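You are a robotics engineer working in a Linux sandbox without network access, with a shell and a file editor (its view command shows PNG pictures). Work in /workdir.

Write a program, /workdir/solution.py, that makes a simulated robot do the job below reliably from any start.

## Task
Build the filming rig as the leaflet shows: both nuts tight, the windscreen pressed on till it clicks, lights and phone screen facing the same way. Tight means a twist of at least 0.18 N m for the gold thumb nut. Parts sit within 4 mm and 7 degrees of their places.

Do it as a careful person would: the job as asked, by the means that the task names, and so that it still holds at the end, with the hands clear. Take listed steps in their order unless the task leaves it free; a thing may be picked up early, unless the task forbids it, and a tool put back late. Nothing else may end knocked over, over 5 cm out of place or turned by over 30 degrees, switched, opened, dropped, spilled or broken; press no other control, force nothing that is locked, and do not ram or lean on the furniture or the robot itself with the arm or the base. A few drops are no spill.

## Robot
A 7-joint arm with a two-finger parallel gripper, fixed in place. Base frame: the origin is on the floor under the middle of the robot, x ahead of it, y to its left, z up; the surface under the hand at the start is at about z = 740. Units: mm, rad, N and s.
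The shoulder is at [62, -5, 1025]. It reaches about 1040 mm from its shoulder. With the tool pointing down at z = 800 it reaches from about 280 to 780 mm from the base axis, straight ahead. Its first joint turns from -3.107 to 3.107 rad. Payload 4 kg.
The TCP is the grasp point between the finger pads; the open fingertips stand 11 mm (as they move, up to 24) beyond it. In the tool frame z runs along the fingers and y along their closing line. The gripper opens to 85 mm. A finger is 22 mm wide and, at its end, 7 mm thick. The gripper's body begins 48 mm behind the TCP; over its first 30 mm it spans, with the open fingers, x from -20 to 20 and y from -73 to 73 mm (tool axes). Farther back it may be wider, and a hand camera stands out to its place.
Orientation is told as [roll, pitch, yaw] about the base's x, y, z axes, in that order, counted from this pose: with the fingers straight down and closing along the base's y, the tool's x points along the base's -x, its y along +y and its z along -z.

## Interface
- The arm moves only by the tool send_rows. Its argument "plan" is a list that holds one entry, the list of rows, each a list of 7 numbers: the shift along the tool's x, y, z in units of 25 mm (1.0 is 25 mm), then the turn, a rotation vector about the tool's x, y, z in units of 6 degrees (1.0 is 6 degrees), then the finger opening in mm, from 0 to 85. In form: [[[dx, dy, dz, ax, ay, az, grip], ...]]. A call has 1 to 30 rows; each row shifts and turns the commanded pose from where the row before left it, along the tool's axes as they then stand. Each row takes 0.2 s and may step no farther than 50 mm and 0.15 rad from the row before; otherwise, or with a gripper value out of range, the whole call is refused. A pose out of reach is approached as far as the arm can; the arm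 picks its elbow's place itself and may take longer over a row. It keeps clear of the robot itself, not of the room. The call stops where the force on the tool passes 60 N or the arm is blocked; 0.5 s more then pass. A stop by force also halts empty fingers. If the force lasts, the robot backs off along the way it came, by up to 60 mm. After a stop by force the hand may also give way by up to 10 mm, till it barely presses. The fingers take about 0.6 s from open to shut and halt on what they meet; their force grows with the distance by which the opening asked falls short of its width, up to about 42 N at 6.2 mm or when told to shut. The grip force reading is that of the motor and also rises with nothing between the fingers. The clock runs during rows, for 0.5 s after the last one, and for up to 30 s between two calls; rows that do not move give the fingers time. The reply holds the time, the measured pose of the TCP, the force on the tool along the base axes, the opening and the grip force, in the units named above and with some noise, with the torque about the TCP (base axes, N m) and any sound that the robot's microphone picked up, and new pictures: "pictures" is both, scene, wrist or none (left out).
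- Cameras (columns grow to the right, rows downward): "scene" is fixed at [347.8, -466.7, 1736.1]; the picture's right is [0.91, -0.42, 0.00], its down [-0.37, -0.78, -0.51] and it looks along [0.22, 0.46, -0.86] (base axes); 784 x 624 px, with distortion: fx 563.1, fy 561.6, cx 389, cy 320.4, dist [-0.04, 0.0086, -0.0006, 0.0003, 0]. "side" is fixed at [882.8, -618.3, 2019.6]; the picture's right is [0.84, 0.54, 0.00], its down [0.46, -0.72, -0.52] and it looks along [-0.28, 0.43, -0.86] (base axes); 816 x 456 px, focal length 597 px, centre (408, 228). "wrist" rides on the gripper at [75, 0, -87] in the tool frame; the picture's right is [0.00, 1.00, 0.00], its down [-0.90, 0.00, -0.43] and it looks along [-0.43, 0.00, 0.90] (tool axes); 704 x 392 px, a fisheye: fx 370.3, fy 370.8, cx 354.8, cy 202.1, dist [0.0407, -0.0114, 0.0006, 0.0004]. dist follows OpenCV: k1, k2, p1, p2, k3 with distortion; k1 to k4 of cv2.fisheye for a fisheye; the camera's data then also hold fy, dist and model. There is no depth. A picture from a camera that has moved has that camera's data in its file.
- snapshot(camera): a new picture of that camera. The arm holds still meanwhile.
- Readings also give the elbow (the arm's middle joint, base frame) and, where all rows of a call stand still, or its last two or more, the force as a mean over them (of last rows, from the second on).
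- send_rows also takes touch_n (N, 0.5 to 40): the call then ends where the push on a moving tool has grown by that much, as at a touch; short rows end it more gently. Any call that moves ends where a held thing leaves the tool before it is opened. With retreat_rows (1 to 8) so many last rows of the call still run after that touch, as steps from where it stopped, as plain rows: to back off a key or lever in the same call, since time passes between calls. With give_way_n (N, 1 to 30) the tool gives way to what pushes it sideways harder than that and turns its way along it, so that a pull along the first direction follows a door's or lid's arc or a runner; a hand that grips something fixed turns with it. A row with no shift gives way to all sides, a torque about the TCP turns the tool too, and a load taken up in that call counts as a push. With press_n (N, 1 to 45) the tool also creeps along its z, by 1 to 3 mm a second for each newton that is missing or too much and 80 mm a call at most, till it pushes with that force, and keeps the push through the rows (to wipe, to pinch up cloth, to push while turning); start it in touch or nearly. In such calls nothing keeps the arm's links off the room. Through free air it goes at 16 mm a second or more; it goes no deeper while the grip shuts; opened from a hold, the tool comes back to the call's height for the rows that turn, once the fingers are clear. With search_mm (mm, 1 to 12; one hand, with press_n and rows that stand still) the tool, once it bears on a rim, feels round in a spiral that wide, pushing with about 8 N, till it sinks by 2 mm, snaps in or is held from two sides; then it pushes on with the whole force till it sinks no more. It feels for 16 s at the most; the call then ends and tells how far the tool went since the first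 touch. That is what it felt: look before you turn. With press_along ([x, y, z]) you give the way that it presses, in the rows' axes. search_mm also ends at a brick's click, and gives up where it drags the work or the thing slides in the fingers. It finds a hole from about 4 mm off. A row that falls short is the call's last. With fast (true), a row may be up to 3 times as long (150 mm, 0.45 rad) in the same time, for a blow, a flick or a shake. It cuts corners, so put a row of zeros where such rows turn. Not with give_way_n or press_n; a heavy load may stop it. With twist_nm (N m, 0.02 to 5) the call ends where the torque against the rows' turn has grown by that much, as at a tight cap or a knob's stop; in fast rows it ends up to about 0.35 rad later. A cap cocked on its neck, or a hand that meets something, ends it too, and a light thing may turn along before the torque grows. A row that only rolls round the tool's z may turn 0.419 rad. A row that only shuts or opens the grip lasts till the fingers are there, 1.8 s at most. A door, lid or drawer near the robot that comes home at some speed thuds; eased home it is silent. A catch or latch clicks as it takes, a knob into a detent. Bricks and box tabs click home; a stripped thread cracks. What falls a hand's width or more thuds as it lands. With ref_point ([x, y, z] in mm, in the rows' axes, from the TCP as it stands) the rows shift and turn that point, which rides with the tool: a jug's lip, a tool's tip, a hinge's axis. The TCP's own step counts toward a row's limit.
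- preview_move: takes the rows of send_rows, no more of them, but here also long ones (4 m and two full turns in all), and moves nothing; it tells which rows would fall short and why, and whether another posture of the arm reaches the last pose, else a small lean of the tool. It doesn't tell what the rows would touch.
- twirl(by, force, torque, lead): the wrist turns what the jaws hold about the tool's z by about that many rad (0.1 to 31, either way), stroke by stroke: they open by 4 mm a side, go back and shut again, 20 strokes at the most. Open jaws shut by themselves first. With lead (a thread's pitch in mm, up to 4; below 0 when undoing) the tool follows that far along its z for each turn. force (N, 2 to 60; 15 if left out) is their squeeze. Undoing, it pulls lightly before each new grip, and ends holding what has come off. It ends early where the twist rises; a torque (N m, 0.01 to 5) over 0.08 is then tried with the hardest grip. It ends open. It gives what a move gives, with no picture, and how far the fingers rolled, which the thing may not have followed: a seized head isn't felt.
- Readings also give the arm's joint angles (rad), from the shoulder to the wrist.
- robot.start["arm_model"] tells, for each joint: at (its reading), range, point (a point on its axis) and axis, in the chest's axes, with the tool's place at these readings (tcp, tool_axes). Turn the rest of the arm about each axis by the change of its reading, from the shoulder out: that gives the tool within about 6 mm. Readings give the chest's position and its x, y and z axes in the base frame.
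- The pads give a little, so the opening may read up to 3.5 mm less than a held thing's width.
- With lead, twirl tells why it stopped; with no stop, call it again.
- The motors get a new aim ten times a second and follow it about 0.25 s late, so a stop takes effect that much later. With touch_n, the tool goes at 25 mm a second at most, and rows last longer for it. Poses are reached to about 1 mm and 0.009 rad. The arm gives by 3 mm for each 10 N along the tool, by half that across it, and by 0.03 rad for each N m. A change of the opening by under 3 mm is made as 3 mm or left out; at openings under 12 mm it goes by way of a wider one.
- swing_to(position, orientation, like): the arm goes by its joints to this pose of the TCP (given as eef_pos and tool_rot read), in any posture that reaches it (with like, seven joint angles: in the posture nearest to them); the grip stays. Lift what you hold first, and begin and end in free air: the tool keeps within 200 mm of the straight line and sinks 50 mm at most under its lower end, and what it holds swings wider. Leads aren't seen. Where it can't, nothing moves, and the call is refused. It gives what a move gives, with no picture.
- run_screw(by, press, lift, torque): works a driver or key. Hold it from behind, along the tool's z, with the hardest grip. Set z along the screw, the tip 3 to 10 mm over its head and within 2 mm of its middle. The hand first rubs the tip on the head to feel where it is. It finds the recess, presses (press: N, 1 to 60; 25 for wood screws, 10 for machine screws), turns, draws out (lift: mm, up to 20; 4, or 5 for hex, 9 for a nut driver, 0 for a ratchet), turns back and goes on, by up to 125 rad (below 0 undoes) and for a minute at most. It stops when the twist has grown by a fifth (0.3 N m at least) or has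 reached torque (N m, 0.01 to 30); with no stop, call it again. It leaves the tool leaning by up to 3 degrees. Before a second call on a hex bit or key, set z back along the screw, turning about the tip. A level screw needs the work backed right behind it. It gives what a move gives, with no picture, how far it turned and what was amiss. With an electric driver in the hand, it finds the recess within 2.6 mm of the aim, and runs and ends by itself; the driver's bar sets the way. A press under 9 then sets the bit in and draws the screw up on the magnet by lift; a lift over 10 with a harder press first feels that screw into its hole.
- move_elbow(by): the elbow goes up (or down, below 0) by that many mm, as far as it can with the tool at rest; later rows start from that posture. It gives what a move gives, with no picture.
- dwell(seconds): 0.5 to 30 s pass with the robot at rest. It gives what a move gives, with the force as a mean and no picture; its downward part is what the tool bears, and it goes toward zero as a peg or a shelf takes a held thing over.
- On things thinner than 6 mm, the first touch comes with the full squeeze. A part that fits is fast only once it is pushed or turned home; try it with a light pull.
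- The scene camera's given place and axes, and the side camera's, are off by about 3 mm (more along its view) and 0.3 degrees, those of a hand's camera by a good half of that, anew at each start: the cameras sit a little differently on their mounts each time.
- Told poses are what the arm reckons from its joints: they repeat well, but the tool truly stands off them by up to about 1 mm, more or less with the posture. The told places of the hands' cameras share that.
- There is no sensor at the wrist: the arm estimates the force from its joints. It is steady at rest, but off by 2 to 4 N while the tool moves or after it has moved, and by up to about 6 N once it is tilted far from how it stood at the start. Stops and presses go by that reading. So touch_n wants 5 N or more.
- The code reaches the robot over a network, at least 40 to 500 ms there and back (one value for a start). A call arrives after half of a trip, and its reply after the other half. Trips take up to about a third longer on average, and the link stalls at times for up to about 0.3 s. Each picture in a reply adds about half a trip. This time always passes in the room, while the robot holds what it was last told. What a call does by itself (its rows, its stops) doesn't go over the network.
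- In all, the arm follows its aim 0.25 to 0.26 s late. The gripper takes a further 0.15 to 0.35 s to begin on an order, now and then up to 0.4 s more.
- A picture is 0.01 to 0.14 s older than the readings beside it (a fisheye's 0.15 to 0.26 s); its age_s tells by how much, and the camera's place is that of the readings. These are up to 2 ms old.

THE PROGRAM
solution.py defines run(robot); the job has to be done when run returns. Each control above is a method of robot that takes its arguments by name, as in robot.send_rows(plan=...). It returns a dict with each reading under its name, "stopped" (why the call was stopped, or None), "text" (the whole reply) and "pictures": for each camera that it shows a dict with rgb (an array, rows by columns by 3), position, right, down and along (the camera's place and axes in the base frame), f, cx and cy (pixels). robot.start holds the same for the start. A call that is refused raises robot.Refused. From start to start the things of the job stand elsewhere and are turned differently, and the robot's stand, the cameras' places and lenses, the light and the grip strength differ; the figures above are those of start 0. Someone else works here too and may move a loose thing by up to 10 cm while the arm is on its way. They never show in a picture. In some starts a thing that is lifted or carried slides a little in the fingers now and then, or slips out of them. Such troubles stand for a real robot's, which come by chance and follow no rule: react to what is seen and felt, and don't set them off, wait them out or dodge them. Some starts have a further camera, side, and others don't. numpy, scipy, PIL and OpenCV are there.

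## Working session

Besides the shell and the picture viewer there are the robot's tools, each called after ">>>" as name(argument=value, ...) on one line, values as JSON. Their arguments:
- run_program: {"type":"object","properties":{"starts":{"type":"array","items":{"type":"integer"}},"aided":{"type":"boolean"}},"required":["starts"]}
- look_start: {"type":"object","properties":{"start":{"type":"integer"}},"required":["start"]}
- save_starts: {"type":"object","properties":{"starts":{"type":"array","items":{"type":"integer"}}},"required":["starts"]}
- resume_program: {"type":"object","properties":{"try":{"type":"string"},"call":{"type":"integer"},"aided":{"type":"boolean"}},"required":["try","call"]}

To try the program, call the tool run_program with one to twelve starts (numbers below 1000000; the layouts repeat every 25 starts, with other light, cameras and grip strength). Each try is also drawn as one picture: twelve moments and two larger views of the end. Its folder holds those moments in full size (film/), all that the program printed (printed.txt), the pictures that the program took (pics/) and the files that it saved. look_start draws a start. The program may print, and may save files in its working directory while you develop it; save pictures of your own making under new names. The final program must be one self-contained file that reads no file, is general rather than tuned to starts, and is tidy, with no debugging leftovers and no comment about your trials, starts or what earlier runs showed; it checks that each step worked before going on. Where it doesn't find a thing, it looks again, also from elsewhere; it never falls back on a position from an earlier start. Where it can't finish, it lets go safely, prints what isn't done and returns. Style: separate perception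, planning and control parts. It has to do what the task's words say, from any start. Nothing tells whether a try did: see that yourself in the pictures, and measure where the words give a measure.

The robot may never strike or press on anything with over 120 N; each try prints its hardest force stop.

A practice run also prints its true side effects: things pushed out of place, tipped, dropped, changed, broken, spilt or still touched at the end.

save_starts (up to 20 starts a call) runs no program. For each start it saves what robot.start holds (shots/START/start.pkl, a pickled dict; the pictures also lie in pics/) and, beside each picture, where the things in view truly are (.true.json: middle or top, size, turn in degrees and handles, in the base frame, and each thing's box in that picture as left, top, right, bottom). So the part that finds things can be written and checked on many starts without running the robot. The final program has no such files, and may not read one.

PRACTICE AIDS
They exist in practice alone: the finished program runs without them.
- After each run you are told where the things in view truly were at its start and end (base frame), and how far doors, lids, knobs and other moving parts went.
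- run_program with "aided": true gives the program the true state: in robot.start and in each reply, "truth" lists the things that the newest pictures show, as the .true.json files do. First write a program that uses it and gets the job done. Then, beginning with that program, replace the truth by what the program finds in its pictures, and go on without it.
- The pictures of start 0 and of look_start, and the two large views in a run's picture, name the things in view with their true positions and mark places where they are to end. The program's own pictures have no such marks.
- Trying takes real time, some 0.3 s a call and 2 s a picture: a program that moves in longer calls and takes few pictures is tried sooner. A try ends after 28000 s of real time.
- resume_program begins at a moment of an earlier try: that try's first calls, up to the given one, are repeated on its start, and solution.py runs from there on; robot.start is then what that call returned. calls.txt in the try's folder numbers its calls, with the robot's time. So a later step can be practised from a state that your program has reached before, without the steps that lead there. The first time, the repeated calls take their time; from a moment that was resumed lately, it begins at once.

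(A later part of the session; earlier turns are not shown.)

```bash
cd /workdir && for r in 267 268; do awk '/=== seat 5/{f=1} /=== seat 6/{f=0} f' runs/045_start$r/notes.txt | cut -c1-140; grep "site" runs/045_start$r/notes.txt; echo; done; grep "site" runs/045_start273/notes.txt runs/040_start248/notes.txt runs/0*_start{23,48,123,148,223}/notes.txt
```

```text
[157] === seat 5 fill light t 754.6 cpu 65.33
[157] take phone cradle cost 0.0 w 77 tilt 0 up-tilt 0
[161]   refit phone cradle 0.62(0.64/0.99/298) [-0.31  0.55 -0.44] [ 0.02 -0.01  0.17] 
[163]   refit phone cradle 0.65(0.66/0.99/587) [-0.05 -0.04 -0.32] [ 0.02 -0.02 -0.03] 
[165]   width 76.9
[166]   learn [ 0.01 -0.05 -0.  ] [ 0.18 -0.06  0.33] 
[170]   load  [ 0.25 -0.03 -0.01] [-0.01  0.29  0.04] 
[170]   host bar 0.81(0.84/0.98/240) [0.07 0.15 0.17] [-0.06  0.03  0.04] 
[172]   load  [ 0.14 -0.02 -0.01] [-0.01  0.14  0.01] 
[172]   host bar 0.81(0.84/0.98/459) [-0.01 -0.07 -0.18] [0.   0.01 0.01] 
[177]     push 18 felt 6.5 over floor -2.0
[177]   enter True ((0, 0),) [True, False] short -0.99 [-0.54 -0.12]
[180]     push 24 felt 23.1 over floor 1.9
[180]   home True -1.09
[183]   seated phone cradle 0.50(0.56/0.91/279) [-0.63  0.16 -0.83] [ 0.12 -0.12  0.1 ] 
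[183] === seat 5 fill light t 806.8 cpu 70.54
[183] take ring light cost 0.0 w 18.4 tilt 0 up-tilt 0
[187]   refit ring light 0.75(0.90/0.86/172) [ 0.18 -0.02  0.08] [ 0.15 -0.02 -0.1 ] 
[189]   refit ring light 0.73(0.89/0.85/258) [-0.08 -0.04 -0.19] [ 0.02 -0.02 -0.01] 
[191]   width 18.0
[192]   learn [-0.47  0.5   0.  ] [-0.27 -0.1  -0.84] 
[197]   load  [-0.26  0.02  0.  ] [-0.02 -0.06  0.08] 
[197]   host bar 0.70(0.74/1.00/104) [ 0.44 -0.55  0.1 ] [-0.06  0.03 -0.46] 
[199]   load  [-0.2   0.02  0.  ] [-0.02 -0.04  0.07] 
[199]   host bar 0.69(0.73/1.00/114) [-0.34  0.08  0.11] [-0.06  0.03  0.1 ] 
[201]   enter True ((0, 0),) [False, False] short -0.92 [ 0.19 -0.05]
[204]     push 20 felt 19.7 over floor 2.1
[204]   home True -0.92
[207]   seated ring light 0.63(0.90/0.75/86) [ 0.32 -0.27 -2.85] [-0.31  0.26 -0.84] 
[207] === seat 5 fill light t 860.3 cpu 73.16
[207] take fill light cost 0.49 w 62 tilt 37 up-tilt 52
[212]   refit fill light 0.44(0.61/0.75/202) [-0.08  1.41  0.18] [ 0.01  0.01 -0.31] 
[212]   NEAR fill light 0.44(0.61/0.75/202) [-0.16  1.33  0.43] tilt 90 
[214]   refit fill light 0.50(0.67/0.75/333) [ 0.02 -0.18  0.1 ] [-0.02  0.04 -0.15] 
[216]   width 62.0
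[217]   learn [ 0.11 -0.11  0.05] [ 0.06 -0.05 -0.03] 
[222]   load  [-0.17  0.03  0.12] [ 0.   -0.14  0.06] 
[222]   host bar 0.60(0.86/1.00/14) [ 0.43  0.95 -0.15] [ 0.08 -0.06  0.03] 
[224]   load SLIP [-0.43  0.07  1.29] [0.01 0.06 0.09] 
[224]   host bar 0.86(0.91/1.00/91) [-0.66  0.13  0.01] [ 0.06 -0.21  0.42] 
[229]   SHOWN [ 0.2  -0.04 -0.69] [-0.07  0.   -0.01] 
[233]   load SLIP [-0.34  0.12  2.07] [-0.08  1.5   0.05] 
[233]   host bar 0.85(0.89/0.99/169) [-0.16 -0.21 -0.08] [ 0.04 -0.16  0.13] 
[238]   SHOWN [-0.05  0.04  0.1 ] [-0.1   0.03  0.05] 
[242]   load SLIP [-0.18  0.09  1.6 ] [-0.04  1.45  0.  ] 
[242]   host bar 0.86(0.89/0.99/238) [-0.03 -0.02 -0.  ] [-0.07 -0.08 -0.02] 
[244]   enter True ((0, 0),) [True, False] short -0.16 [ 1.05 -0.5 ]
[248]     push 20 felt 19.5 over floor 2.5
[248]   home False -0.46
[251]   seated fill light 0.43(0.60/0.75/95) [ 3.21 -1.25 -1.1 ] [-1.22 -1.94  0.63] 
[261]     push 20 felt 19.1 over floor 3.6
[262]   PRESSED fill light 20.0 short -0.43 []
[262] === seat 8 microphone t 1006.0 cpu 91.79
[262] take microphone cost 0.06 w 21.6 tilt 15 up-tilt 15
[265]   refit microphone 0.50(0.80/0.67/74) [0.22 0.21 0.1 ] [0.03 0.13 0.01] 
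[267]   refit microphone 0.48(0.74/0.68/120) [-0.17 -0.17  0.49] [0.01 0.11 0.01] 
[269]   width 22.0
[270]   learn [ 0.05 -0.27 -0.01] [ 0.23 -0.02  0.14] 
[274]   load  [0.33 0.04 0.06] [-0.    0.16 -0.  ] 
[274]   host microphone mount 0.76(0.80/0.99/135) [ 0.88 -0.73 -0.04] [ 0.12 -0.04  0.22] 
[276]   load  [0.37 0.02 0.07] [0.   0.19 0.  ] 
[276]   host microphone mount 0.73(0.78/0.96/231) [ 0.08  0.06 -0.14] [0.03 0.03 0.01] 
[278]   enter True ((0, 0),) [True, False] short -0.42 [ 0.21 -0.13]
[282]     push 24 felt 22.9 over floor 2.4
[282]   home True -0.62
[285]   seated microphone 0.51(0.76/0.75/49) [-1.06  0.68 -0.93] [0.44 0.9  0.  ] 
[285] === seat 9 phone t 1050.6 cpu 94.31
[285] take phone cost 0.01 w 68 tilt 8 up-tilt 8
[289]   refit phone 0.60(0.76/0.83/145) [-0.08 -0.27  0.28] [ 0.01  0.09 -0.14] 
[291]   refit phone 0.63(0.82/0.78/301) [-0.04 -0.33  0.59] [-0.1   0.05 -0.01] 
[293]   width 67.9
[294]   learn [ 0.24  0.01 -0.01] [ 0.01  0.06 -0.04] 
[299]   load  [ 0.26  0.02 -0.04] [-0.    0.11  0.04] 
[299]   host phone cradle 0.57(0.68/0.85/237) [ 0.37 -0.29 -0.28] [ 0.12  0.11 -0.17] 
[301]   load  [ 0.23  0.05 -0.04] [-0.01  0.11  0.07] 
[301]   host phone cradle 0.54(0.64/0.85/411) [-0.08  0.09 -0.34] [ 0.07  0.06 -0.13] 
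[303]   enter True ((0, 0),) [False, False] short 0.69 [0.23 0.39]
[306]     push 24 felt 23.9 over floor 3.8
[306]   home True 0.79
[309]   seated phone 0.56(0.85/0.68/162) [-0.21  0.49  1.39] [-0.06  0.34 -0.17] 
[309] === seat 10 light filter t 1102.7 cpu 97.86
[309] take light filter cost 0.06 w 3 tilt 15 up-tilt 15
[314]   refit light filter 0.67(0.73/0.97/92) [-0.39 -0.59 -0.18] [-0.07  0.03  0.07] 
[316]   refit light filter 0.70(0.76/0.95/160) [-0.06  0.11  0.21] [-0.02  0.07 -0.25] 
[318]   width 2.8
[319]   learn [ 0.08 -0.16  0.  ] [ 0.16  0.   -0.24] 
[323]   load  [ 0.1  -0.02  0.  ] [ 0.    0.02 -0.  ] 
[323]   host fill light 0.44(0.61/0.75/203) [ 1.61 -0.33 -0.27] [ 0.02  0.24 -0.67] 
[325]   load  [ 0.02 -0.03 -0.01] [ 0.01 -0.02 -0.01] 
[325]   host fill light 0.46(0.63/0.75/236) [-0.21 -0.13 -0.21] [ 0.01  0.15 -0.17] 
[330]   enter True ((0, 0),) [False, False] short 32.67 [0.28 0.55]
[341]     push 22 felt 21.1 over floor 2.2
[341]   home True -0.83
[344]   seated light filter 0.52(0.90/0.61/96) [0.04 0.19 0.87] [ 0.22 -0.04 -0.37] 
[344] === seat 11 pop shield t 1168.3 cpu 99.79
[344] take pop shield cost 0.0 w 6 tilt 0 up-tilt 0
[349]   refit pop shield 0.62(0.83/0.79/108) [-0.01 -0.05 -0.03] [ 0.05  0.05 -0.11] 
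[351]   refit pop shield 0.60(0.83/0.75/155) [ 0.01  0.04 -0.33] [-0.09 -0.04  0.01] 
[353]   width 5.9
[354]   learn [ 0.03  0.02 -0.  ] [-0.01  0.01 -0.05] 
[358]   load  [-0.05 -0.09 -0.  ] [ 0.04 -0.05  0.02] 
[358]   host microphone mount 0.78(0.83/0.97/126) [-0.23 -0.31 -0.11] [-0.02  0.04 -0.41] 
[360]   load  [-0.05 -0.15 -0.  ] [ 0.06 -0.05  0.02] 
[360]   host microphone mount 0.76(0.81/0.97/228) [-0.06  0.07 -0.24] [-0.07  0.02 -0.01] 
[362]   enter True ((0, 0),) [False, False] short -1.33 [ 0.76 -0.92]
[366]     push 20 felt 18.1 over floor 1.6
[366]   home True -1.43
[369]   seated pop shield 0.47(0.74/0.70/57) [-0.1  -0.28 -1.67] [ 0.19  0.56 -0.05] 
[369] === seat 12 windscreen t 1215.1 cpu 101.6
[369] take windscreen cost 0.0 w 40 tilt 0 up-tilt 0
[373]   refit windscreen 0.74(0.93/0.87/56) [-0.72 -0.33  0.01] [0.   0.01 0.01] 
[375]   refit windscreen 0.73(0.89/0.86/114) [ 0.17 -0.22  0.27] [-0.    0.03  0.01] 
[377]   width 28.8
[378]   learn [-0.37  0.05 -0.  ] [-0.06 -0.08 -0.  ] 
[382]   load  [ 0.25 -0.08  0.01] [ 0.02 -0.06  0.  ] 
[382]   host microphone 0.37(0.66/0.60/76) [0.85 0.27 0.02] [-0.03  0.04 -0.  ] 
[384]   load  [ 0.26 -0.08  0.01] [ 0.02 -0.05  0.  ] 
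[384]   host microphone 0.36(0.67/0.57/126) [-0.26  0.23 -0.11] [-0.11  0.03 -0.01] 
[386]   enter True ((0, 0),) [True, False] short 0.34 [ 0.11 -0.34]
[388] SOUND snap
[391]     push 24 felt 22.9 over floor 1.4
[391]   home True -1.56
[394]   seated windscreen 0.77(0.97/0.88/57) [-1.21 -0.27  0.87] [ 0.51  2.06 -0.  ] 
[403]   refit rig 0.52(0.63/0.83/2376) [-0.04  0.43 -0.14] [-0.18  0.08  0.04] 
[403]   seated microphone mount 0.69(0.76/0.93/171) [0.14 0.46 0.18] [ 0.65 -0.33 -0.47] 
[403]   host microphone mount 0.68(0.76/0.93/171) [-0.02  0.07  0.05] [ 0.14 -0.07 -0.07] 
[403]   host microphone mount 0.65(0.73/0.92/178) [-0.19 -0.06 -1.13] [ 0.13 -0.1  -0.14] 
[403]   host microphone mount 0.48(0.57/0.87/194) [-0.94 -0.27 -0.91] [ 0.05 -0.07  0.12] 
[403]   host microphone mount 0.38(0.45/0.86/191) [-1.55 -0.33 -0.58] [ 0.01 -0.13  0.91] 
[403]   host microphone mount 0.32(0.38/0.88/193) [-0.53 -0.59 -0.51] [ 0.03 -0.04 -1.65] 
[403]   host microphone mount 0.24(0.30/0.84/189) [-0.53 -0.32 -0.35] [ 0.07  0.   -1.13] 
[403]   host microphone mount 0.24(0.31/0.80/186) [ 0.07  0.48 -0.12] [ 0.06 -0.05  1.32] 
[403]   seated phone cradle 0.53(0.63/0.86/382) [-0.32 -0.45  1.4 ] [-0.47  0.13  0.15] 
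[403]   host phone cradle 0.52(0.62/0.85/383) [-0.28 -0.18  1.1 ] [-0.17  0.01  0.08] 
[403]   host phone cradle 0.52(0.62/0.84/383) [-0.22 -0.22 -0.48] [-0.17  0.06  0.11] 
[403]   host phone cradle 0.51(0.61/0.85/384) [-0.18 -0.22 -2.02] [-0.16  0.07  0.08] 
[403]   host phone cradle 0.44(0.50/0.90/384) [-0.39 -0.05 -3.45] [0.02 0.21 0.16] 
[403]   host phone cradle 0.34(0.46/0.77/377) [-1.89  0.79 -0.34] [-0.2   0.1  -0.05] 
[403]   host phone cradle 0.21(0.33/0.67/391) [-0.04 -0.15 -0.17] [-0.08 -0.13 -0.51] 
[403]   host phone cradle 0.19(0.32/0.60/397) [-0.14 -0.05  0.37] [-0.05 -0.03  0.3 ] 
[403]   seated ring light 0.77(0.92/0.87/148) [-0.32  0.12 -0.17] [ 0.52  0.04 -1.53] 
[403]   host ring light 0.77(0.92/0.87/146) [-0.31 -0.57 -0.06] [ 0.08  0.12 -1.57] 
[403]   host ring light 0.73(0.88/0.86/148) [-0.2  -0.57 -1.41] [ 0.02 -0.09 -1.57] 
[403]   host ring light 0.59(0.73/0.85/150) [ 0.07 -0.53 -2.14] [-0.11 -0.4  -1.37] 
[403]   host ring light 0.31(0.38/0.84/152) [ 0.44 -1.04 -0.83] [-0.19 -0.46 -0.26] 
[403]   host ring light 0.20(0.24/0.84/152) [ 0.79 -0.8  -0.22] [-0.08 -0.17  0.73] 
[403]   host ring light 0.22(0.27/0.83/148) [ 1.55 -1.05 -0.15] [-0.08 -0.14  1.98] 
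[403]   host ring light 0.18(0.24/0.78/151) [ 1.19 -1.44 -0.26] [-0.05 -0.12  1.94] 
[403]   seated fill light 0.51(0.77/0.68/191) [-0.55 -0.33  0.76] [ 0.04 -0.03  0.4 ] 
[403]   host fill light 0.50(0.76/0.68/190) [-0.57 -0.35  0.51] [0.05 0.03 0.39] 
[403]   host fill light 0.50(0.77/0.68/190) [-0.6  -0.39 -0.79] [-0.09 -0.05  0.31] 
[403]   host fill light 0.46(0.70/0.67/190) [-0.62 -0.38 -1.97] [-0.21 -0.15  0.23] 
[403]   host fill light 0.34(0.52/0.66/189) [-1.07  0.31 -1.37] [-0.13 -0.1  -1.18] 
[403]   host fill light 0.26(0.40/0.68/186) [-1.44  0.66 -0.89] [-0.06 -0.07 -2.12] 
[403]   host fill light 0.23(0.33/0.72/180) [-0.1  -0.79 -0.21] [-0.05 -0.09  1.36] 
[403]   host fill light 0.22(0.34/0.68/188) [-0.32 -0.49 -0.11] [-0.08 -0.11  0.66] 
[403]   seated microphone 0.45(0.93/0.75/11) [-2.21 -1.12  0.42] [-0.58  1.18 -0.01] 
[403]   host microphone 0.44(0.92/0.75/11) [-1.34 -0.72  0.  ] [-0.02  0.03 -0.  ] 
[403]   host microphone 0.43(0.92/0.75/10) [-1.37 -0.7  -0.  ] [-0.02  0.03 -0.  ] 
[403]   host microphone 0.45(0.98/0.75/10) [-1.37 -0.7  -0.  ] [-0.02  0.03 -0.  ] 
[403]   host microphone 0.45(0.98/0.75/10) [-1.38 -0.68 -0.  ] [-0.02  0.04 -0.  ] 
[403]   host microphone 0.45(0.98/0.75/10) [-1.39 -0.67 -0.  ] [-0.02  0.04 -0.  ] 
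[403]   host microphone 0.46(0.98/0.75/10) [-1.41 -0.63 -0.  ] [-0.02  0.04 -0.  ] 
[403]   host microphone 0.18(0.44/0.51/22) [-1.4  -0.63 -0.  ] [-0.02  0.05 -0.  ] 
[403]   seated phone 0.70(0.85/0.85/219) [-0.45  0.52  0.51] [ 0.17  0.22 -0.26] 
[403]   host phone 0.69(0.84/0.85/218) [-0.16  0.3   0.46] [ 0.16  0.21 -0.29] 
[403]   host phone 0.69(0.84/0.85/219) [-0.2   0.34 -1.19] [ 0.1   0.12 -0.17] 
[403]   host phone 0.64(0.77/0.84/219) [-0.42  0.51 -2.48] [0.03 0.09 0.19] 
[403]   host phone 0.53(0.66/0.82/219) [ 0.45 -0.07 -0.54] [-0.05 -0.18 -1.32] 
[403]   host phone 0.52(0.65/0.82/222) [0.11 0.14 0.  ] [ 0.04  0.   -0.79] 
[403]   host phone 0.54(0.69/0.80/219) [ 0.03  0.18 -0.26] [ 0.02 -0.03 -0.61] 
[403]   host phone 0.51(0.67/0.78/220) [0.14 0.1  0.1 ] [ 0.07  0.   -0.87] 
[403]   seated light filter 0.64(0.73/0.97/65) [-0.14  0.35 -0.39] [0.37 0.01 0.37] 
[403]   host light filter 0.62(0.71/0.96/61) [-0.18 -0.04 -0.27] [0.03 0.03 0.26] 
[403]   host light filter 0.51(0.62/0.89/70) [-0.09 -0.43 -1.21] [ 0.   -0.02 -0.67] 
[403]   host light filter 0.32(0.40/0.87/72) [-0.32 -0.23 -0.22] [ 0.02  0.01 -0.12] 
[403]   host light filter 0.23(0.32/0.79/78) [-0.35 -0.24 -0.21] [ 0.    0.02 -0.14] 
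[403]   host light filter 0.23(0.32/0.76/75) [-0.28 -0.27 -0.05] [-0.01 -0.01 -0.2 ] 
[403]   host light filter 0.17(0.25/0.74/74) [-0.29 -0.11  0.02] [ 0.01 -0.03  0.  ] 
[403]   host light filter 0.16(0.24/0.72/71) [0.07 0.05 0.13] [0.01 0.01 0.35] 
[403]   seated pop shield 0.55(0.79/0.71/170) [-0.15 -0.24  0.43] [ 0.26  0.18 -0.38] 
[403]   host pop shield 0.55(0.79/0.71/171) [ 0.01 -0.44  0.32] [ 0.12  0.09 -0.28] 
[403]   host pop shield 0.55(0.78/0.73/170) [ 0.03 -0.52 -1.32] [ 0.18  0.16 -0.4 ] 
[403]   host pop shield 0.49(0.71/0.72/170) [ 0.14 -0.76 -2.67] [ 0.28  0.27 -0.42] 
[403]   host pop shield 0.27(0.39/0.70/171) [-0.09 -0.23  0.17] [-0.03  0.17  0.8 ] 
[403]   host pop shield 0.23(0.34/0.68/172) [-0.01 -0.68 -0.77] [0.17 0.09 0.13] 
[403]   host pop shield 0.16(0.26/0.63/176) [-0.06 -0.43 -0.22] [ 0.03  0.03 -0.57] 
[403]   host pop shield 0.14(0.24/0.59/181) [-0.24 -0.2   0.1 ] [ 0.03 -0.02 -0.83] 
[403]   seated windscreen 0.77(0.90/0.91/89) [-0.51 -0.92  0.82] [ 0.63 -0.84  0.01] 
[403]   host windscreen 0.73(0.87/0.90/89) [-0.78 -1.13  0.69] [ 0.11 -0.11  0.01] 
[403]   host windscreen 0.72(0.85/0.91/89) [-0.78 -1.16 -0.64] [ 0.11 -0.04  0.01] 
[403]   host windscreen 0.60(0.70/0.91/90) [-0.93 -1.24 -1.49] [0.09 0.06 0.  ] 
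[403]   host windscreen 0.35(0.43/0.88/91) [-0.85 -1.24 -0.22] [ 0.01  0.01 -0.  ] 
[403]   host windscreen 0.34(0.43/0.86/85) [-0.86 -1.21 -0.09] [-0.  0. -0.] 
[403]   host windscreen 0.31(0.39/0.84/84) [-0.86 -1.19 -0.01] [-0. -0.  0.] 
[403]   host windscreen 0.27(0.36/0.82/83) [-0.87 -1.18 -0.02] [-0.  0. -0.] 
[404] The rig is built.
[20] site (np.float64(1.0), None, ['fill light']) cpu 51.02

[154] === seat 5 fill light t 698.9 cpu 92.57
[154] take phone cradle cost 0.0 w 77 tilt 0 up-tilt 0
[158]   refit phone cradle 0.59(0.60/0.99/299) [0.07 0.19 0.23] [-0.02  0.07 -0.09] 
[160]   refit phone cradle 0.58(0.58/1.00/589) [-0.04 -0.57 -0.34] [0.01 0.02 0.1 ] 
[162]   width 77.0
[163]   learn [-0.32  0.02 -0.01] [-0.08 -0.01 -0.12] 
[168]   load  [-0.16  0.01 -0.  ] [ 0.   -0.01  0.1 ] 
[168]   host bar 0.81(0.83/1.00/239) [ 0.28  0.09 -0.01] [0.03 0.02 0.05] 
[170]   load  [-0.11  0.02 -0.  ] [0.01 0.05 0.1 ] 
[170]   host bar 0.83(0.84/1.00/460) [-0.09  0.04 -0.18] [-0.01  0.08  0.04] 
[172]   enter True ((0, 0),) [True, False] short -1.03 [-0.51  0.13]
[175]     push 24 felt 23.1 over floor 1.9
[175]   home True -1.13
[178]   seated phone cradle 0.50(0.57/0.89/281) [-0.37  0.37 -1.36] [-0.02 -0.58 -0.03] 
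[178] === seat 5 fill light t 748.0 cpu 98.2
[178] take ring light cost 0.05 w 18.4 tilt 15 up-tilt 15
[182]   refit ring light 0.73(0.89/0.85/177) [ 0.99 -0.02 -0.35] [-0.03  0.04  0.04] 
[184]   refit ring light 0.71(0.87/0.84/263) [-0.11 -0.01  0.14] [-0.07 -0.03 -0.03] 
[186]   width 18.1
[187]   learn [-0.93 -0.32  0.14] [-0.   -0.22 -0.42] 
[192]   load  [0.04 0.02 0.  ] [-0.04 -0.    0.02] 
[192]   host bar 0.82(0.92/1.00/53) [-0.64 -0.51  0.14] [-0.11  0.08  0.01] 
[194]   load  [ 0.05 -0.    0.  ] [-0.02  0.    0.01] 
[194]   host bar 0.83(0.92/1.00/53) [-0.05  0.15  0.1 ] [-0.08  0.06  0.07] 
[196]   enter True ((0, 0),) [False, False] short -2.31 [-0.44 -0.6 ]
[198]     push 20 felt 20.7 over floor 0.7
[198]   home False -2.31
[201]   seated ring light 0.59(0.84/0.75/87) [ 0.27  0.05 -3.14] [ 0.52 -0.91 -0.07] 
[208]     push 20 felt 18.1 over floor 3.1
[209]   PRESSED ring light 20.0 short -0.92 []
[209] === seat 5 fill light t 809.6 cpu 100.69
[209] SHOVE fill light top [-41.56 -37.53   0.  ] 0
[214]   refit fill light 0.44(0.61/0.75/183) [-0.42  0.4   0.42] [-0.03  0.01 -0.68] 
[214]   NEAR fill light 0.45(0.62/0.75/182) [-0.42  0.6   1.  ] tilt 90 
[216]   refit fill light 0.47(0.64/0.75/306) [-0.27 -0.39 -0.08] [-0.03 -0.    0.13] 
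[228]   NEAR fill light 0.44(0.60/0.75/306) [-40.91 -35.95   0.38] tilt 90 
[228] === seat 5 fill light t 852.8 cpu 117.13
[228] take fill light cost 0.0 w 62 tilt 0 up-tilt 90
[233]   refit fill light 0.48(0.66/0.75/188) [-0.06 -0.87 -0.81] [-0.02 -0.03  0.24] 
[235]   refit fill light 0.52(0.70/0.75/321) [-0.07  0.34  0.54] [-0.07  0.   -0.07] 
[237]   width 62.2
[238]   learn [-0.38 -0.01 -0.26] [-0.28 -0.34  0.03] 
[239] lay down
[243]   load  [-0.02  0.01 -0.01] [-0.   -0.02  0.08] 
[248]   refit fill light 0.60(0.83/0.75/136) [-0.95  0.22 -0.75] [-0.02  0.   -0.31] 
[248] === seat 5 fill light t 902.0 cpu 123.97
[248] take fill light cost 0.64 w 62 tilt 45 up-tilt 45
[252]   refit fill light 0.43(0.59/0.75/190) [-0.8  -0.3  -0.01] [ 0.04  0.02 -0.55] 
[252]   NEAR fill light 0.44(0.60/0.75/190) [-0.8  -0.3  -0.02] tilt 90 
[254]   refit fill light 0.44(0.60/0.75/314) [ 0.04 -0.1  -0.06] [0.06 0.02 0.  ] 
[254]   NEAR fill light 0.44(0.60/0.75/314) [ 0.04 -0.11 -0.05] tilt 90 
[256]   width 62.2
[257]   learn [-0.56  0.19  0.02] [-0.13  0.04 -0.05] 
[262]   load  [-0.04  0.   -0.25] [ 0.01 -0.38  0.01] 
[262]   host bar 0.81(0.86/1.00/97) [0.27 0.88 0.  ] [-0.01 -0.04 -0.16] 
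[264]   load  [-0.18 -0.04 -0.16] [ 0.   -0.23  0.03] 
[264]   host bar 0.82(0.85/1.00/171) [-0.04 -0.01 -0.04] [-0.1  -0.15  0.01] 
[266]   enter True ((0, 0),) [True, False] short -0.68 [ 0.12 -0.48]
[270]     push 20 felt 18.6 over floor 2.3
[270]   home True -0.68
[273]   seated fill light 0.44(0.61/0.75/119) [ 0.21 -0.83 -1.64] [ 0.37  0.31 -0.58] 
[273] === seat 8 microphone t 962.2 cpu 137.42
[273] take microphone cost 0.05 w 21.6 tilt 15 up-tilt 15
[278]   refit microphone 0.44(0.65/0.74/66) [-0.49 -0.71 -0.28] [-0.04  0.14 -0.03] 
[280]   refit microphone 0.50(0.71/0.73/118) [0.57 0.33 1.  ] [-0.07  0.08 -0.01] 
[282]   width 21.5
[283]   learn [-0.39 -0.32 -0.06] [ 0.16 -0.16  0.09] 
[287]   load  [ 0.27 -0.05  0.03] [-0.01  0.08 -0.01] 
[287]   host microphone mount 0.78(0.82/0.99/124) [ 0.06 -1.12 -0.02] [-0.02 -0.13  0.4 ] 
[289]   load  [ 0.41 -0.07  0.05] [-0.01  0.14 -0.01] 
[289]   host microphone mount 0.74(0.77/1.00/199) [0.03 0.12 0.01] [ 0.09 -0.15 -0.04] 
[291]   enter True ((0, 0),) [True, False] short -0.02 [0.13 1.08]
[296]     push 24 felt 22.7 over floor 3.2
[296]   home True 0.18
[299]   seated microphone 0.49(0.74/0.75/48) [-0.06 -0.48  1.49] [-0.04  0.11  0.  ] 
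[299] === seat 9 phone t 1010.4 cpu 139.99
[299] take phone cost 0.35 w 68 tilt 38 up-tilt 38
[305]   refit phone 0.60(0.82/0.76/177) [0.75 0.24 0.6 ] [ 0.01 -0.03 -1.57] 
[307]   refit phone 0.64(0.84/0.78/350) [ 0.05 -0.5   0.18] [-0.02 -0.01  0.56] 
[309]   width 68.1
[310]   learn [-0.03 -0.06  0.  ] [0.07 0.01 0.08] 
[316]   load  [ 0.04 -0.03  0.01] [0. 0. 0.] 
[316]   host phone cradle 0.40(0.57/1.00/14) [ 0.25 -0.89 -0.09] [-0.    0.01 -0.1 ] 
[318]   load  [ 0.01 -0.01  0.03] [ 0.   -0.02  0.02] 
[318]   host phone cradle 0.57(0.59/1.00/143) [-0.2   0.28 -0.38] [-0.05 -0.04  0.34] 
[320]   enter True ((0, 0),) [False, False] short 0.56 [ 0.33 -0.42]
[323]     push 24 felt 22.4 over floor 3.5
[323]   home True 0.46
[326]   seated phone 0.61(0.77/0.82/169) [ 0.58 -0.48  0.14] [ 0.15 -0.53 -0.02] 
[326] === seat 10 light filter t 1064.0 cpu 143.62
[326] take light filter cost 0.12 w 3 tilt 22 up-tilt 23
[331]   refit light filter 0.69(0.76/0.98/84) [ 0.51 -0.53  0.05] [ 0.   -0.01  0.24] 
[333]   refit light filter 0.69(0.77/0.94/142) [-0.02  0.03 -0.02] [0.06 0.05 0.04] 
[335]   width 3.0
[336]   learn [0.21 0.07 0.02] [-0.09  0.05  0.12] 
[340]   load  [ 0.11 -0.11  0.01] [ 0.03  0.03 -0.06] 
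[340]   host fill light 0.46(0.64/0.75/185) [-0.47 -0.85 -0.06] [ 0.17  0.13 -0.08] 
[342]   load  [ 0.12 -0.1   0.01] [ 0.03  0.02 -0.06] 
[342]   host fill light 0.47(0.65/0.75/207) [-0.14  0.08 -0.15] [0.08 0.07 0.34] 
[347]   enter True ((0, 0),) [False, False] short 35.91 [0.59 0.45]
[359]     push 22 felt 20.9 over floor 3.5
[359]   home True 0.51
[362]   seated light filter 0.30(0.91/0.35/65) [ 1.11 -0.79  1.22] [-0.4  -0.87 -0.51] 
[362] === seat 11 pop shield t 1121.5 cpu 145.38
[362] take pop shield cost 0.0 w 6 tilt 0 up-tilt 0
[367]   refit pop shield 0.60(0.78/0.81/107) [-0.5   0.51 -0.08] [ 0.05  0.09 -0.28] 
[369]   refit pop shield 0.57(0.77/0.76/162) [0.51 0.02 1.  ] [ 0.11  0.22 -0.02] 
[371]   width 5.9
[372]   learn [0.27 0.05 0.  ] [-0.07  0.02 -0.44] 
[375]   load  [-0.06 -0.05  0.  ] [ 0.02 -0.06  0.  ] 
[375]   host microphone mount 0.80(0.85/0.98/125) [-0.73 -0.04 -0.  ] [ 0.04  0.03 -0.08] 
[377]   load  [-0.04 -0.01  0.  ] [ 0.01 -0.05  0.02] 
[377]   host microphone mount 0.76(0.80/0.98/234) [ 0.33 -0.04  0.4 ] [ 0.03 -0.    0.06] 
[379]   enter True ((0, 0),) [False, False] short -0.82 [ 0.97 -0.65]
[383]     push 20 felt 18.6 over floor 2.2
[383]   home True -0.82
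[386]   seated pop shield 0.48(0.63/0.85/52) [ 0.11 -0.4  -0.97] [-0.38 -0.05 -0.53] 
[386] === seat 12 windscreen t 1158.3 cpu 147.34
[386] take windscreen cost 0.0 w 40 tilt 0 up-tilt 0
[390]   refit windscreen 0.74(0.93/0.88/56) [ 0.29 -1.03 -0.43] [-0.02  0.01  0.01] 
[392]   refit windscreen 0.74(0.89/0.88/114) [ 0.01  0.02 -0.19] [-0.03 -0.01  0.02] 
[394]   width 28.9
[395]   learn [-0.06  0.26  0.  ] [-0.32 -0.04 -0.01] 
[399]   load  [0.19 0.04 0.01] [-0.01 -0.06 -0.  ] 
[399]   host microphone 0.33(0.60/0.60/71) [ 0.12 -0.23 -0.01] [ 0.01 -0.02 -0.  ] 
[401]   load  [ 0.28 -0.02  0.  ] [-0.    0.04 -0.  ] 
[401]   host microphone 0.35(0.64/0.58/113) [ 0.47 -0.17 -0.27] [-0.   -0.02  0.  ] 
[403]   enter True ((0, 0),) [True, False] short -0.08 [ 0.31 -0.05]
[405] SOUND snap
[408]     push 24 felt 22.3 over floor 1.2
[408]   home True -1.78
[411]   seated windscreen 0.78(0.96/0.90/58) [-0.56 -0.55  0.24] [-1.06 -0.41  0.  ] 
[421]   refit rig 0.50(0.65/0.77/1854) [-0.2  -0.44  0.04] [ 0.29 -0.04  0.07] 
[421]   seated microphone mount 0.66(0.73/0.94/141) [ 0.31  0.39 -0.44] [ 0.27 -0.28 -0.36] 
[421]   host microphone mount 0.63(0.71/0.92/140) [ 0.06  0.16 -0.22] [ 0.04 -0.08 -0.18] 
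[421]   host microphone mount 0.59(0.67/0.92/145) [-0.33 -0.01 -1.16] [ 0.01 -0.08 -0.03] 
[421]   host microphone mount 0.35(0.41/0.88/169) [ 0.39 -0.11 -0.24] [-0.07  0.   -0.31] 
[421]   host microphone mount 0.32(0.39/0.85/162) [-0.67  0.48 -0.3 ] [-0.   -0.01  0.27] 
[421]   host microphone mount 0.27(0.34/0.83/167) [-0.2   0.27 -0.34] [-0.02  0.08 -0.3 ] 
[421]   host microphone mount 0.23(0.30/0.77/168) [ 0.14 -0.    0.08] [-0.03 -0.03  0.39] 
[421]   host microphone mount 0.18(0.27/0.71/172) [-0.19  0.38 -0.24] [0.04 0.01 0.17] 
[421]   seated phone cradle 0.37(0.58/0.66/359) [-0.03  0.2   1.27] [-0.06  0.42 -0.57] 
[421]   host phone cradle 0.37(0.58/0.66/359) [0.22 0.22 0.64] [-0.03  0.02 -0.63] 
[421]   host phone cradle 0.37(0.57/0.66/360) [ 0.16  0.27 -0.36] [ 0.01  0.12 -0.54] 
[421]   host phone cradle 0.36(0.54/0.68/358) [ 0.15  0.31 -1.65] [-0.01  0.07 -0.51] 
[421]   host phone cradle 0.33(0.45/0.74/359) [ 0.17  0.38 -3.39] [-0.04  0.05 -0.59] 
[421]   host phone cradle 0.24(0.34/0.70/350) [-2.51 -0.35 -1.32] [ 0.07  0.11 -0.41] 
[421]   host phone cradle 0.18(0.26/0.71/368) [ 0.65 -0.12  0.45] [-0.04 -0.03  0.05] 
[421]   host phone cradle 0.19(0.29/0.67/379) [-0.2  -0.03  0.28] [ 0.01  0.03 -0.48] 
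[421]   seated ring light 0.55(0.79/0.80/42) [0.88 0.33 0.15] [ 0.39 -0.68 -0.19] 
[421]   host ring light 0.58(0.77/0.87/42) [ 0.27 -0.22 -0.02] [ 0.02 -0.03 -0.06] 
[421]   host ring light 0.49(0.73/0.78/41) [ 1.35  0.46 -0.18] [ 0.02 -0.04  0.04] 
[421]   host ring light 0.48(0.69/0.80/41) [ 1.94  0.76 -0.26] [-0.04 -0.01  0.25] 
[421]   host ring light 0.38(0.51/0.84/41) [ 2.89  1.51 -0.42] [ 0.01 -0.06  0.25] 
[421]   host ring light 0.23(0.30/0.89/41) [ 2.45  0.33 -0.26] [-0.07 -0.1   0.94] 
[421]   host ring light 0.15(0.28/0.61/38) [-1.1   0.37  0.08] [ 0.02  0.06 -0.28] 
[421]   host ring light 0.14(0.29/0.54/42) [-0.06  0.84 -0.07] [ 0.04  0.01 -0.08] 
[421]   seated fill light 0.44(0.65/0.75/54) [ 0.21  0.24 -1.5 ] [-0.08  0.19 -0.99] 
[421]   host fill light 0.43(0.64/0.75/54) [ 0.51  0.07 -0.04] [ 0.05  0.   -0.39] 
[421]   host fill light 0.41(0.61/0.75/54) [ 1.   -0.38 -0.08] [ 0.07  0.03 -0.23] 
[421]   host fill light 0.32(0.50/0.70/61) [ 0.15  0.22 -0.01] [-0.01  0.01 -0.41] 
[421]   host fill light 0.31(0.48/0.70/61) [ 0.93 -0.55 -0.06] [ 0.02  0.   -0.22] 
[421]   host fill light 0.29(0.45/0.70/64) [ 0.47 -0.37 -0.06] [ 0.04  0.04 -0.16] 
[421]   host fill light 0.28(0.43/0.71/72) [-0.03  0.02 -0.01] [-0.01 -0.02 -0.46] 
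[421]   host fill light 0.27(0.42/0.71/72) [ 0.49 -0.6  -0.04] [-0.02 -0.04 -0.43] 
[421]   seated microphone 0.31(0.70/0.75/8) [-0.21  0.5   0.03] [0.28 0.12 0.  ] 
[421]   host microphone 0.31(0.70/0.75/8) [-0.12  0.27  0.  ] [0.01 0.   0.  ] 
[421]   host microphone 0.32(0.69/0.75/10) [-0.23  0.31  0.  ] [0.02 0.01 0.  ] 
[421]   host microphone 0.37(0.74/0.75/12) [-0.3   0.21  0.  ] [0.01 0.01 0.  ] 
[421]   host microphone 0.32(0.68/0.75/10) [-0.2   0.27  0.  ] [0.02 0.01 0.  ] 
[421]   host microphone 0.32(0.68/0.75/10) [-0.19  0.26  0.  ] [0.02 0.01 0.  ] 
[421]   host microphone 0.37(0.75/0.75/12) [-0.28  0.16  0.  ] [0.01 0.01 0.  ] 
[421]   host microphone 0.24(0.44/0.70/19) [-0.29  0.15  0.  ] [0.01 0.01 0.  ] 
[421]   PROUD microphone
[433]     push 42 felt 40.4 over floor 8.5
[434]   PRESSED windscreen 42.0 short -0.49 ['heard: snap']
[434]   seated phone 0.65(0.81/0.83/173) [-0.18 -0.21  0.75] [-0.16 -0.26 -0.68] 
[434]   host phone 0.65(0.80/0.84/171) [-0.42 -0.07  0.43] [-0.1  -0.16 -0.62] 
[434]   host phone 0.64(0.80/0.82/173) [-0.58 -0.02 -0.94] [-0.19 -0.24 -0.67] 
[434]   host phone 0.53(0.65/0.84/171) [-0.49 -0.03 -0.53] [-0.08 -0.17 -0.7 ] 
[434]   host phone 0.46(0.58/0.81/169) [-0.49 -0.03 -0.17] [-0.11 -0.18 -0.64] 
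[434]   host phone 0.47(0.60/0.80/174) [-0.44 -0.04  0.29] [-0.08 -0.1  -0.64] 
[434]   host phone 0.45(0.59/0.79/175) [-0.41 -0.04  0.44] [-0.02 -0.08 -0.74] 
[434]   host phone 0.44(0.58/0.78/178) [-0.47 -0.01 -0.03] [-0.11 -0.16 -0.73] 
[434]   seated light filter 0.36(0.62/0.81/15) [ 0.35 -0.01  0.19] [-0.28 -0.21  0.2 ] 
[434]   host light filter 0.43(0.74/0.81/15) [ 0.37  0.11 -0.01] [-0.01 -0.01 -0.04] 
[434]   host light filter 0.44(0.75/0.81/16) [ 0.84 -0.39 -0.04] [-0.01 -0.01  0.14] 
[434]   host light filter 0.39(0.66/0.80/17) [ 1.2  -0.77 -0.05] [-0.01 -0.02  0.36] 
[434]   host light filter 0.35(0.59/0.80/17) [ 1.42 -1.15 -0.08] [ 0.   -0.02  0.44] 
[434]   host light filter 0.20(0.50/0.54/18) [ 0.34  0.06 -0.01] [0.01 0.   0.07] 
[434]   host light filter 0.19(0.50/0.52/18) [ 1.08 -0.78 -0.07] [0.02 0.   0.34] 
[434]   host light filter 0.19(0.45/0.54/20) [ 1.8  -1.61 -0.12] [0.03 0.01 0.62] 
[434]   seated pop shield 0.64(0.76/0.86/168) [-0.26 -0.21 -0.07] [-0.21  0.21 -0.52] 
[434]   host pop shield 0.63(0.76/0.86/168) [-0.08 -0.04 -0.06] [-0.12  0.11 -0.5 ] 
[434]   host pop shield 0.59(0.72/0.85/167) [ 0.04 -0.13 -1.17] [-0.03  0.28 -0.54] 
[434]   host pop shield 0.48(0.60/0.84/166) [ 0.44 -0.34 -1.25] [ 0.17  0.49 -0.47] 
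[434]   host pop shield 0.27(0.36/0.77/169) [ 0.2  -0.36  0.02] [ 0.15 -0.09  1.47] 
[434]   host pop shield 0.27(0.37/0.77/171) [-0.55  0.08  0.27] [-0.23 -0.19 -0.15] 
[434]   host pop shield 0.25(0.36/0.74/168) [0.15 0.05 0.03] [-0.23  0.02 -0.  ] 
[434]   host pop shield 0.21(0.32/0.69/168) [ 0.81 -0.27 -0.1 ] [ 0.02  0.1  -0.63] 
[434]   seated windscreen 0.64(0.94/0.75/59) [-1.04  0.77 -0.17] [0.73 1.66 0.01] 
[434]   host windscreen 0.60(0.88/0.75/59) [-0.71  0.67 -0.4 ] [0.02 0.14 0.01] 
[434]   host windscreen 0.45(0.66/0.74/59) [-0.23  0.36 -0.38] [0.03 0.05 0.  ] 
[434]   host windscreen 0.38(0.56/0.74/60) [ 0.33  0.05 -0.3 ] [ 0.02 -0.03 -0.  ] 
[434]   host windscreen 0.26(0.40/0.72/60) [ 1.25 -0.51 -0.26] [ 0.02 -0.03 -0.  ] 
[434]   host windscreen 0.18(0.28/0.71/61) [ 2.06 -1.2  -0.2 ] [ 0.01 -0.04 -0.  ] 
[434]   host windscreen 0.18(0.29/0.66/61) [-0.19  0.29 -0.03] [ 0.01 -0.01 -0.  ] 
[434]   host windscreen 0.15(0.25/0.62/62) [-0.36  0.36  0.02] [-0. -0. -0.] 
[435] The rig is built.
[19] site (np.float64(1.0), None, ['fill light']) cpu 78.13

runs/045_start273/notes.txt:[20] site (np.float64(-1.0), None, ['battery', 'thumb nut']) cpu 81.65
runs/040_start248/notes.txt:[19] site (np.float64(-1.0), Drag(side=1, angle=0.17453292519943295, slide=0), ['battery', 'thumb nut']) cpu 85.27
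runs/040_start248/notes.txt:[37] site (np.float64(-1.0), None, ['battery', 'thumb nut']) cpu 89.39
runs/023_start148/notes.txt:[19] site (np.float64(-1.0), None, ['battery', 'thumb nut']) cpu 44.52
runs/023_start148/notes.txt:[60] site (np.float64(1.0), None, []) cpu 48.54
runs/025_start148/notes.txt:[19] site (np.float64(-1.0), None, ['battery', 'thumb nut']) cpu 56.12
runs/031_start223/notes.txt:[19] site (np.float64(-1.0), Drag(side=1, angle=0.17453292519943295, slide=0), ['battery', 'thumb nut']) cpu 84.29
runs/031_start223/notes.txt:[37] site (np.float64(-1.0), None, ['battery', 'thumb nut']) cpu 88.01grep: runs/0*_start23/notes.txt: No such file or directory
grep: runs/0*_start48/notes.txt: No such file or directory
```

```bash
cd /workdir && for f in $(grep -l "host slotted block\|host peg block" runs/*/notes.txt); do awk -v r=$f '/ take /{part=$3" "$4} /host /{h=$3" "$4} /enter/ && h ~ /block/ {s=s" | "part": "$3" "$(NF-2); sub(/\[.*/,"",x); s=s" "$0; sub(/\[[0-9]+\] +enter (True|False)/,"",s)} END{print r,s}' $f; done | sed 's/\[True, False\]/F/g; s/\[False, False\]/-/g; s/\[True, True\]/S/g; s/  */ /g' | cut -c1-420 | tail -14; grep -n "def slotted_block_shape" -A12 src/20_parts.py; grep -n "^STORES" -A5 src/20_parts.py
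```

```text
runs/028_start168/notes.txt | ring light: False 14.95 ((0, 0),) - short 14.95 [0.83 0.73] | ring light: False [0.47 ((0, 0),) F short 14.93 [0.47 0.1 ] | ring light: False 15.37 ((1.5, 0),) F short 15.37 [-1.74 0.78] | ring light: False [ ((-1.5, 0),) F short 14.33 [ 2.12 -0.23] | ring light: False 15.37 ((0, 0),) S short 15.37 [0.29 0.45] | ring light: False 14.7 ((0, 1.5),) F short 14.7 [0.93 1.54] | ring light: Fa
runs/030_start220/notes.txt | light filter: False 17.95 ((0, 0),) - short 17.95 [0.16 0.72] | light filter: False 18.39 ((0, 0),) F short 18.39 [0.01 0.33] | light filter: False [ ((1.5, 0),) F short 17.54 [ 0.94 -0.18] | light filter: False 18.04 ((-1.5, 0),) F short 18.04 [-2.01 -0.85] | light filter: True 0.19 ((0, 0),) S short 0.19 [-0.56 0.01] | light filter: False 17.87 ((0, 0),) - short 17.87 [0.44 0.26] | lig
runs/031_start221/notes.txt | ring light: False [ ((0, 0),) - short 12.85 [ 0.24 -0.04] | ring light: False 13.06 ((0, 0),) F short 13.06 [0.64 0.77] | ring light: False 15.3 ((1.5, 0),) F short 15.3 [0.36 2.06] | ring light: False [ ((-1.5, 0),) F short 11.48 [ 0.04 -1.66] | ring light: True 0.24 ((0, 0),) S short -0.08 [ 0.24 -0. ]
runs/031_start223/notes.txt | ring light: False 13.81 ((0, 0),) - short 13.81 [0. 0.41] | ring light: False 14.13 ((0, 0),) F short 14.13 [0.4 0.04] | ring light: False [ ((1.5, 0),) F short 14.29 [ 1.36 -0.68] | ring light: False 14.2 ((-1.5, 0),) F short 14.2 [-0.77 -0.54] | ring light: True -1.81 ((0, 0),) S short -1.81 [-0.36 -1.23]
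runs/031_start224/notes.txt | ring light: False [ ((0, 0),) - short 13.13 [ 0.92 -0.03] | ring light: True -0.85 ((0, 0),) F short -0.85 [-0.44 0.28]
runs/031_start225/notes.txt | ring light: True 0.1 ((0, 0),) - short 0.1 [0.53 0.63]
runs/031_start226/notes.txt | ring light: False 1.67 ((0, 0),) - short 13.38 [ 1.67 -0.9 ] | ring light: False 13.57 ((0, 0),) F short 13.57 [0.31 0.05] | ring light: False 13.75 ((1.5, 0),) F short 13.75 [-0.45 -1.78] | ring light: False 13.28 ((-1.5, 0),) F short 13.28 [-0.35 1.73] | ring light: False 13.25 ((0, 0),) S short 13.25 [0.29 1.73] | ring light: False 13.22 ((0, 1.5),) F short 13.22 [-1.43 0.07] | ring l
runs/043_start281/notes.txt | ring light: False [ ((0, 0),) - short 19.03 [ 0.07 -0.69] | ring light: True 2.33 ((0, 0),) - short 2.33 [-0.12 -0.53]
runs/045_start273/notes.txt | light filter: False 17.89 ((0, 0),) - short 17.89 [-0.33 0.41] | light filter: False 20.9 ((0, 0),) F short 20.9 [-0.25 0.83]
251:STORES = [(kind, PEG_BLOCK, (x, 0, 22)) for kind in (RING_LIGHT, POP_SHIELD) for x in (135, -135)]
252:STORES += [(kind, SLOTTED_BLOCK, (side * x, 0, 6))
253-           for kind, x in ((PHONE, 61), (FILTER, -9), (MICROPHONE, -55)) for side in (1, -1)]
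254-
255-
256-@dataclass(eq=False)
257-class Seat:
```

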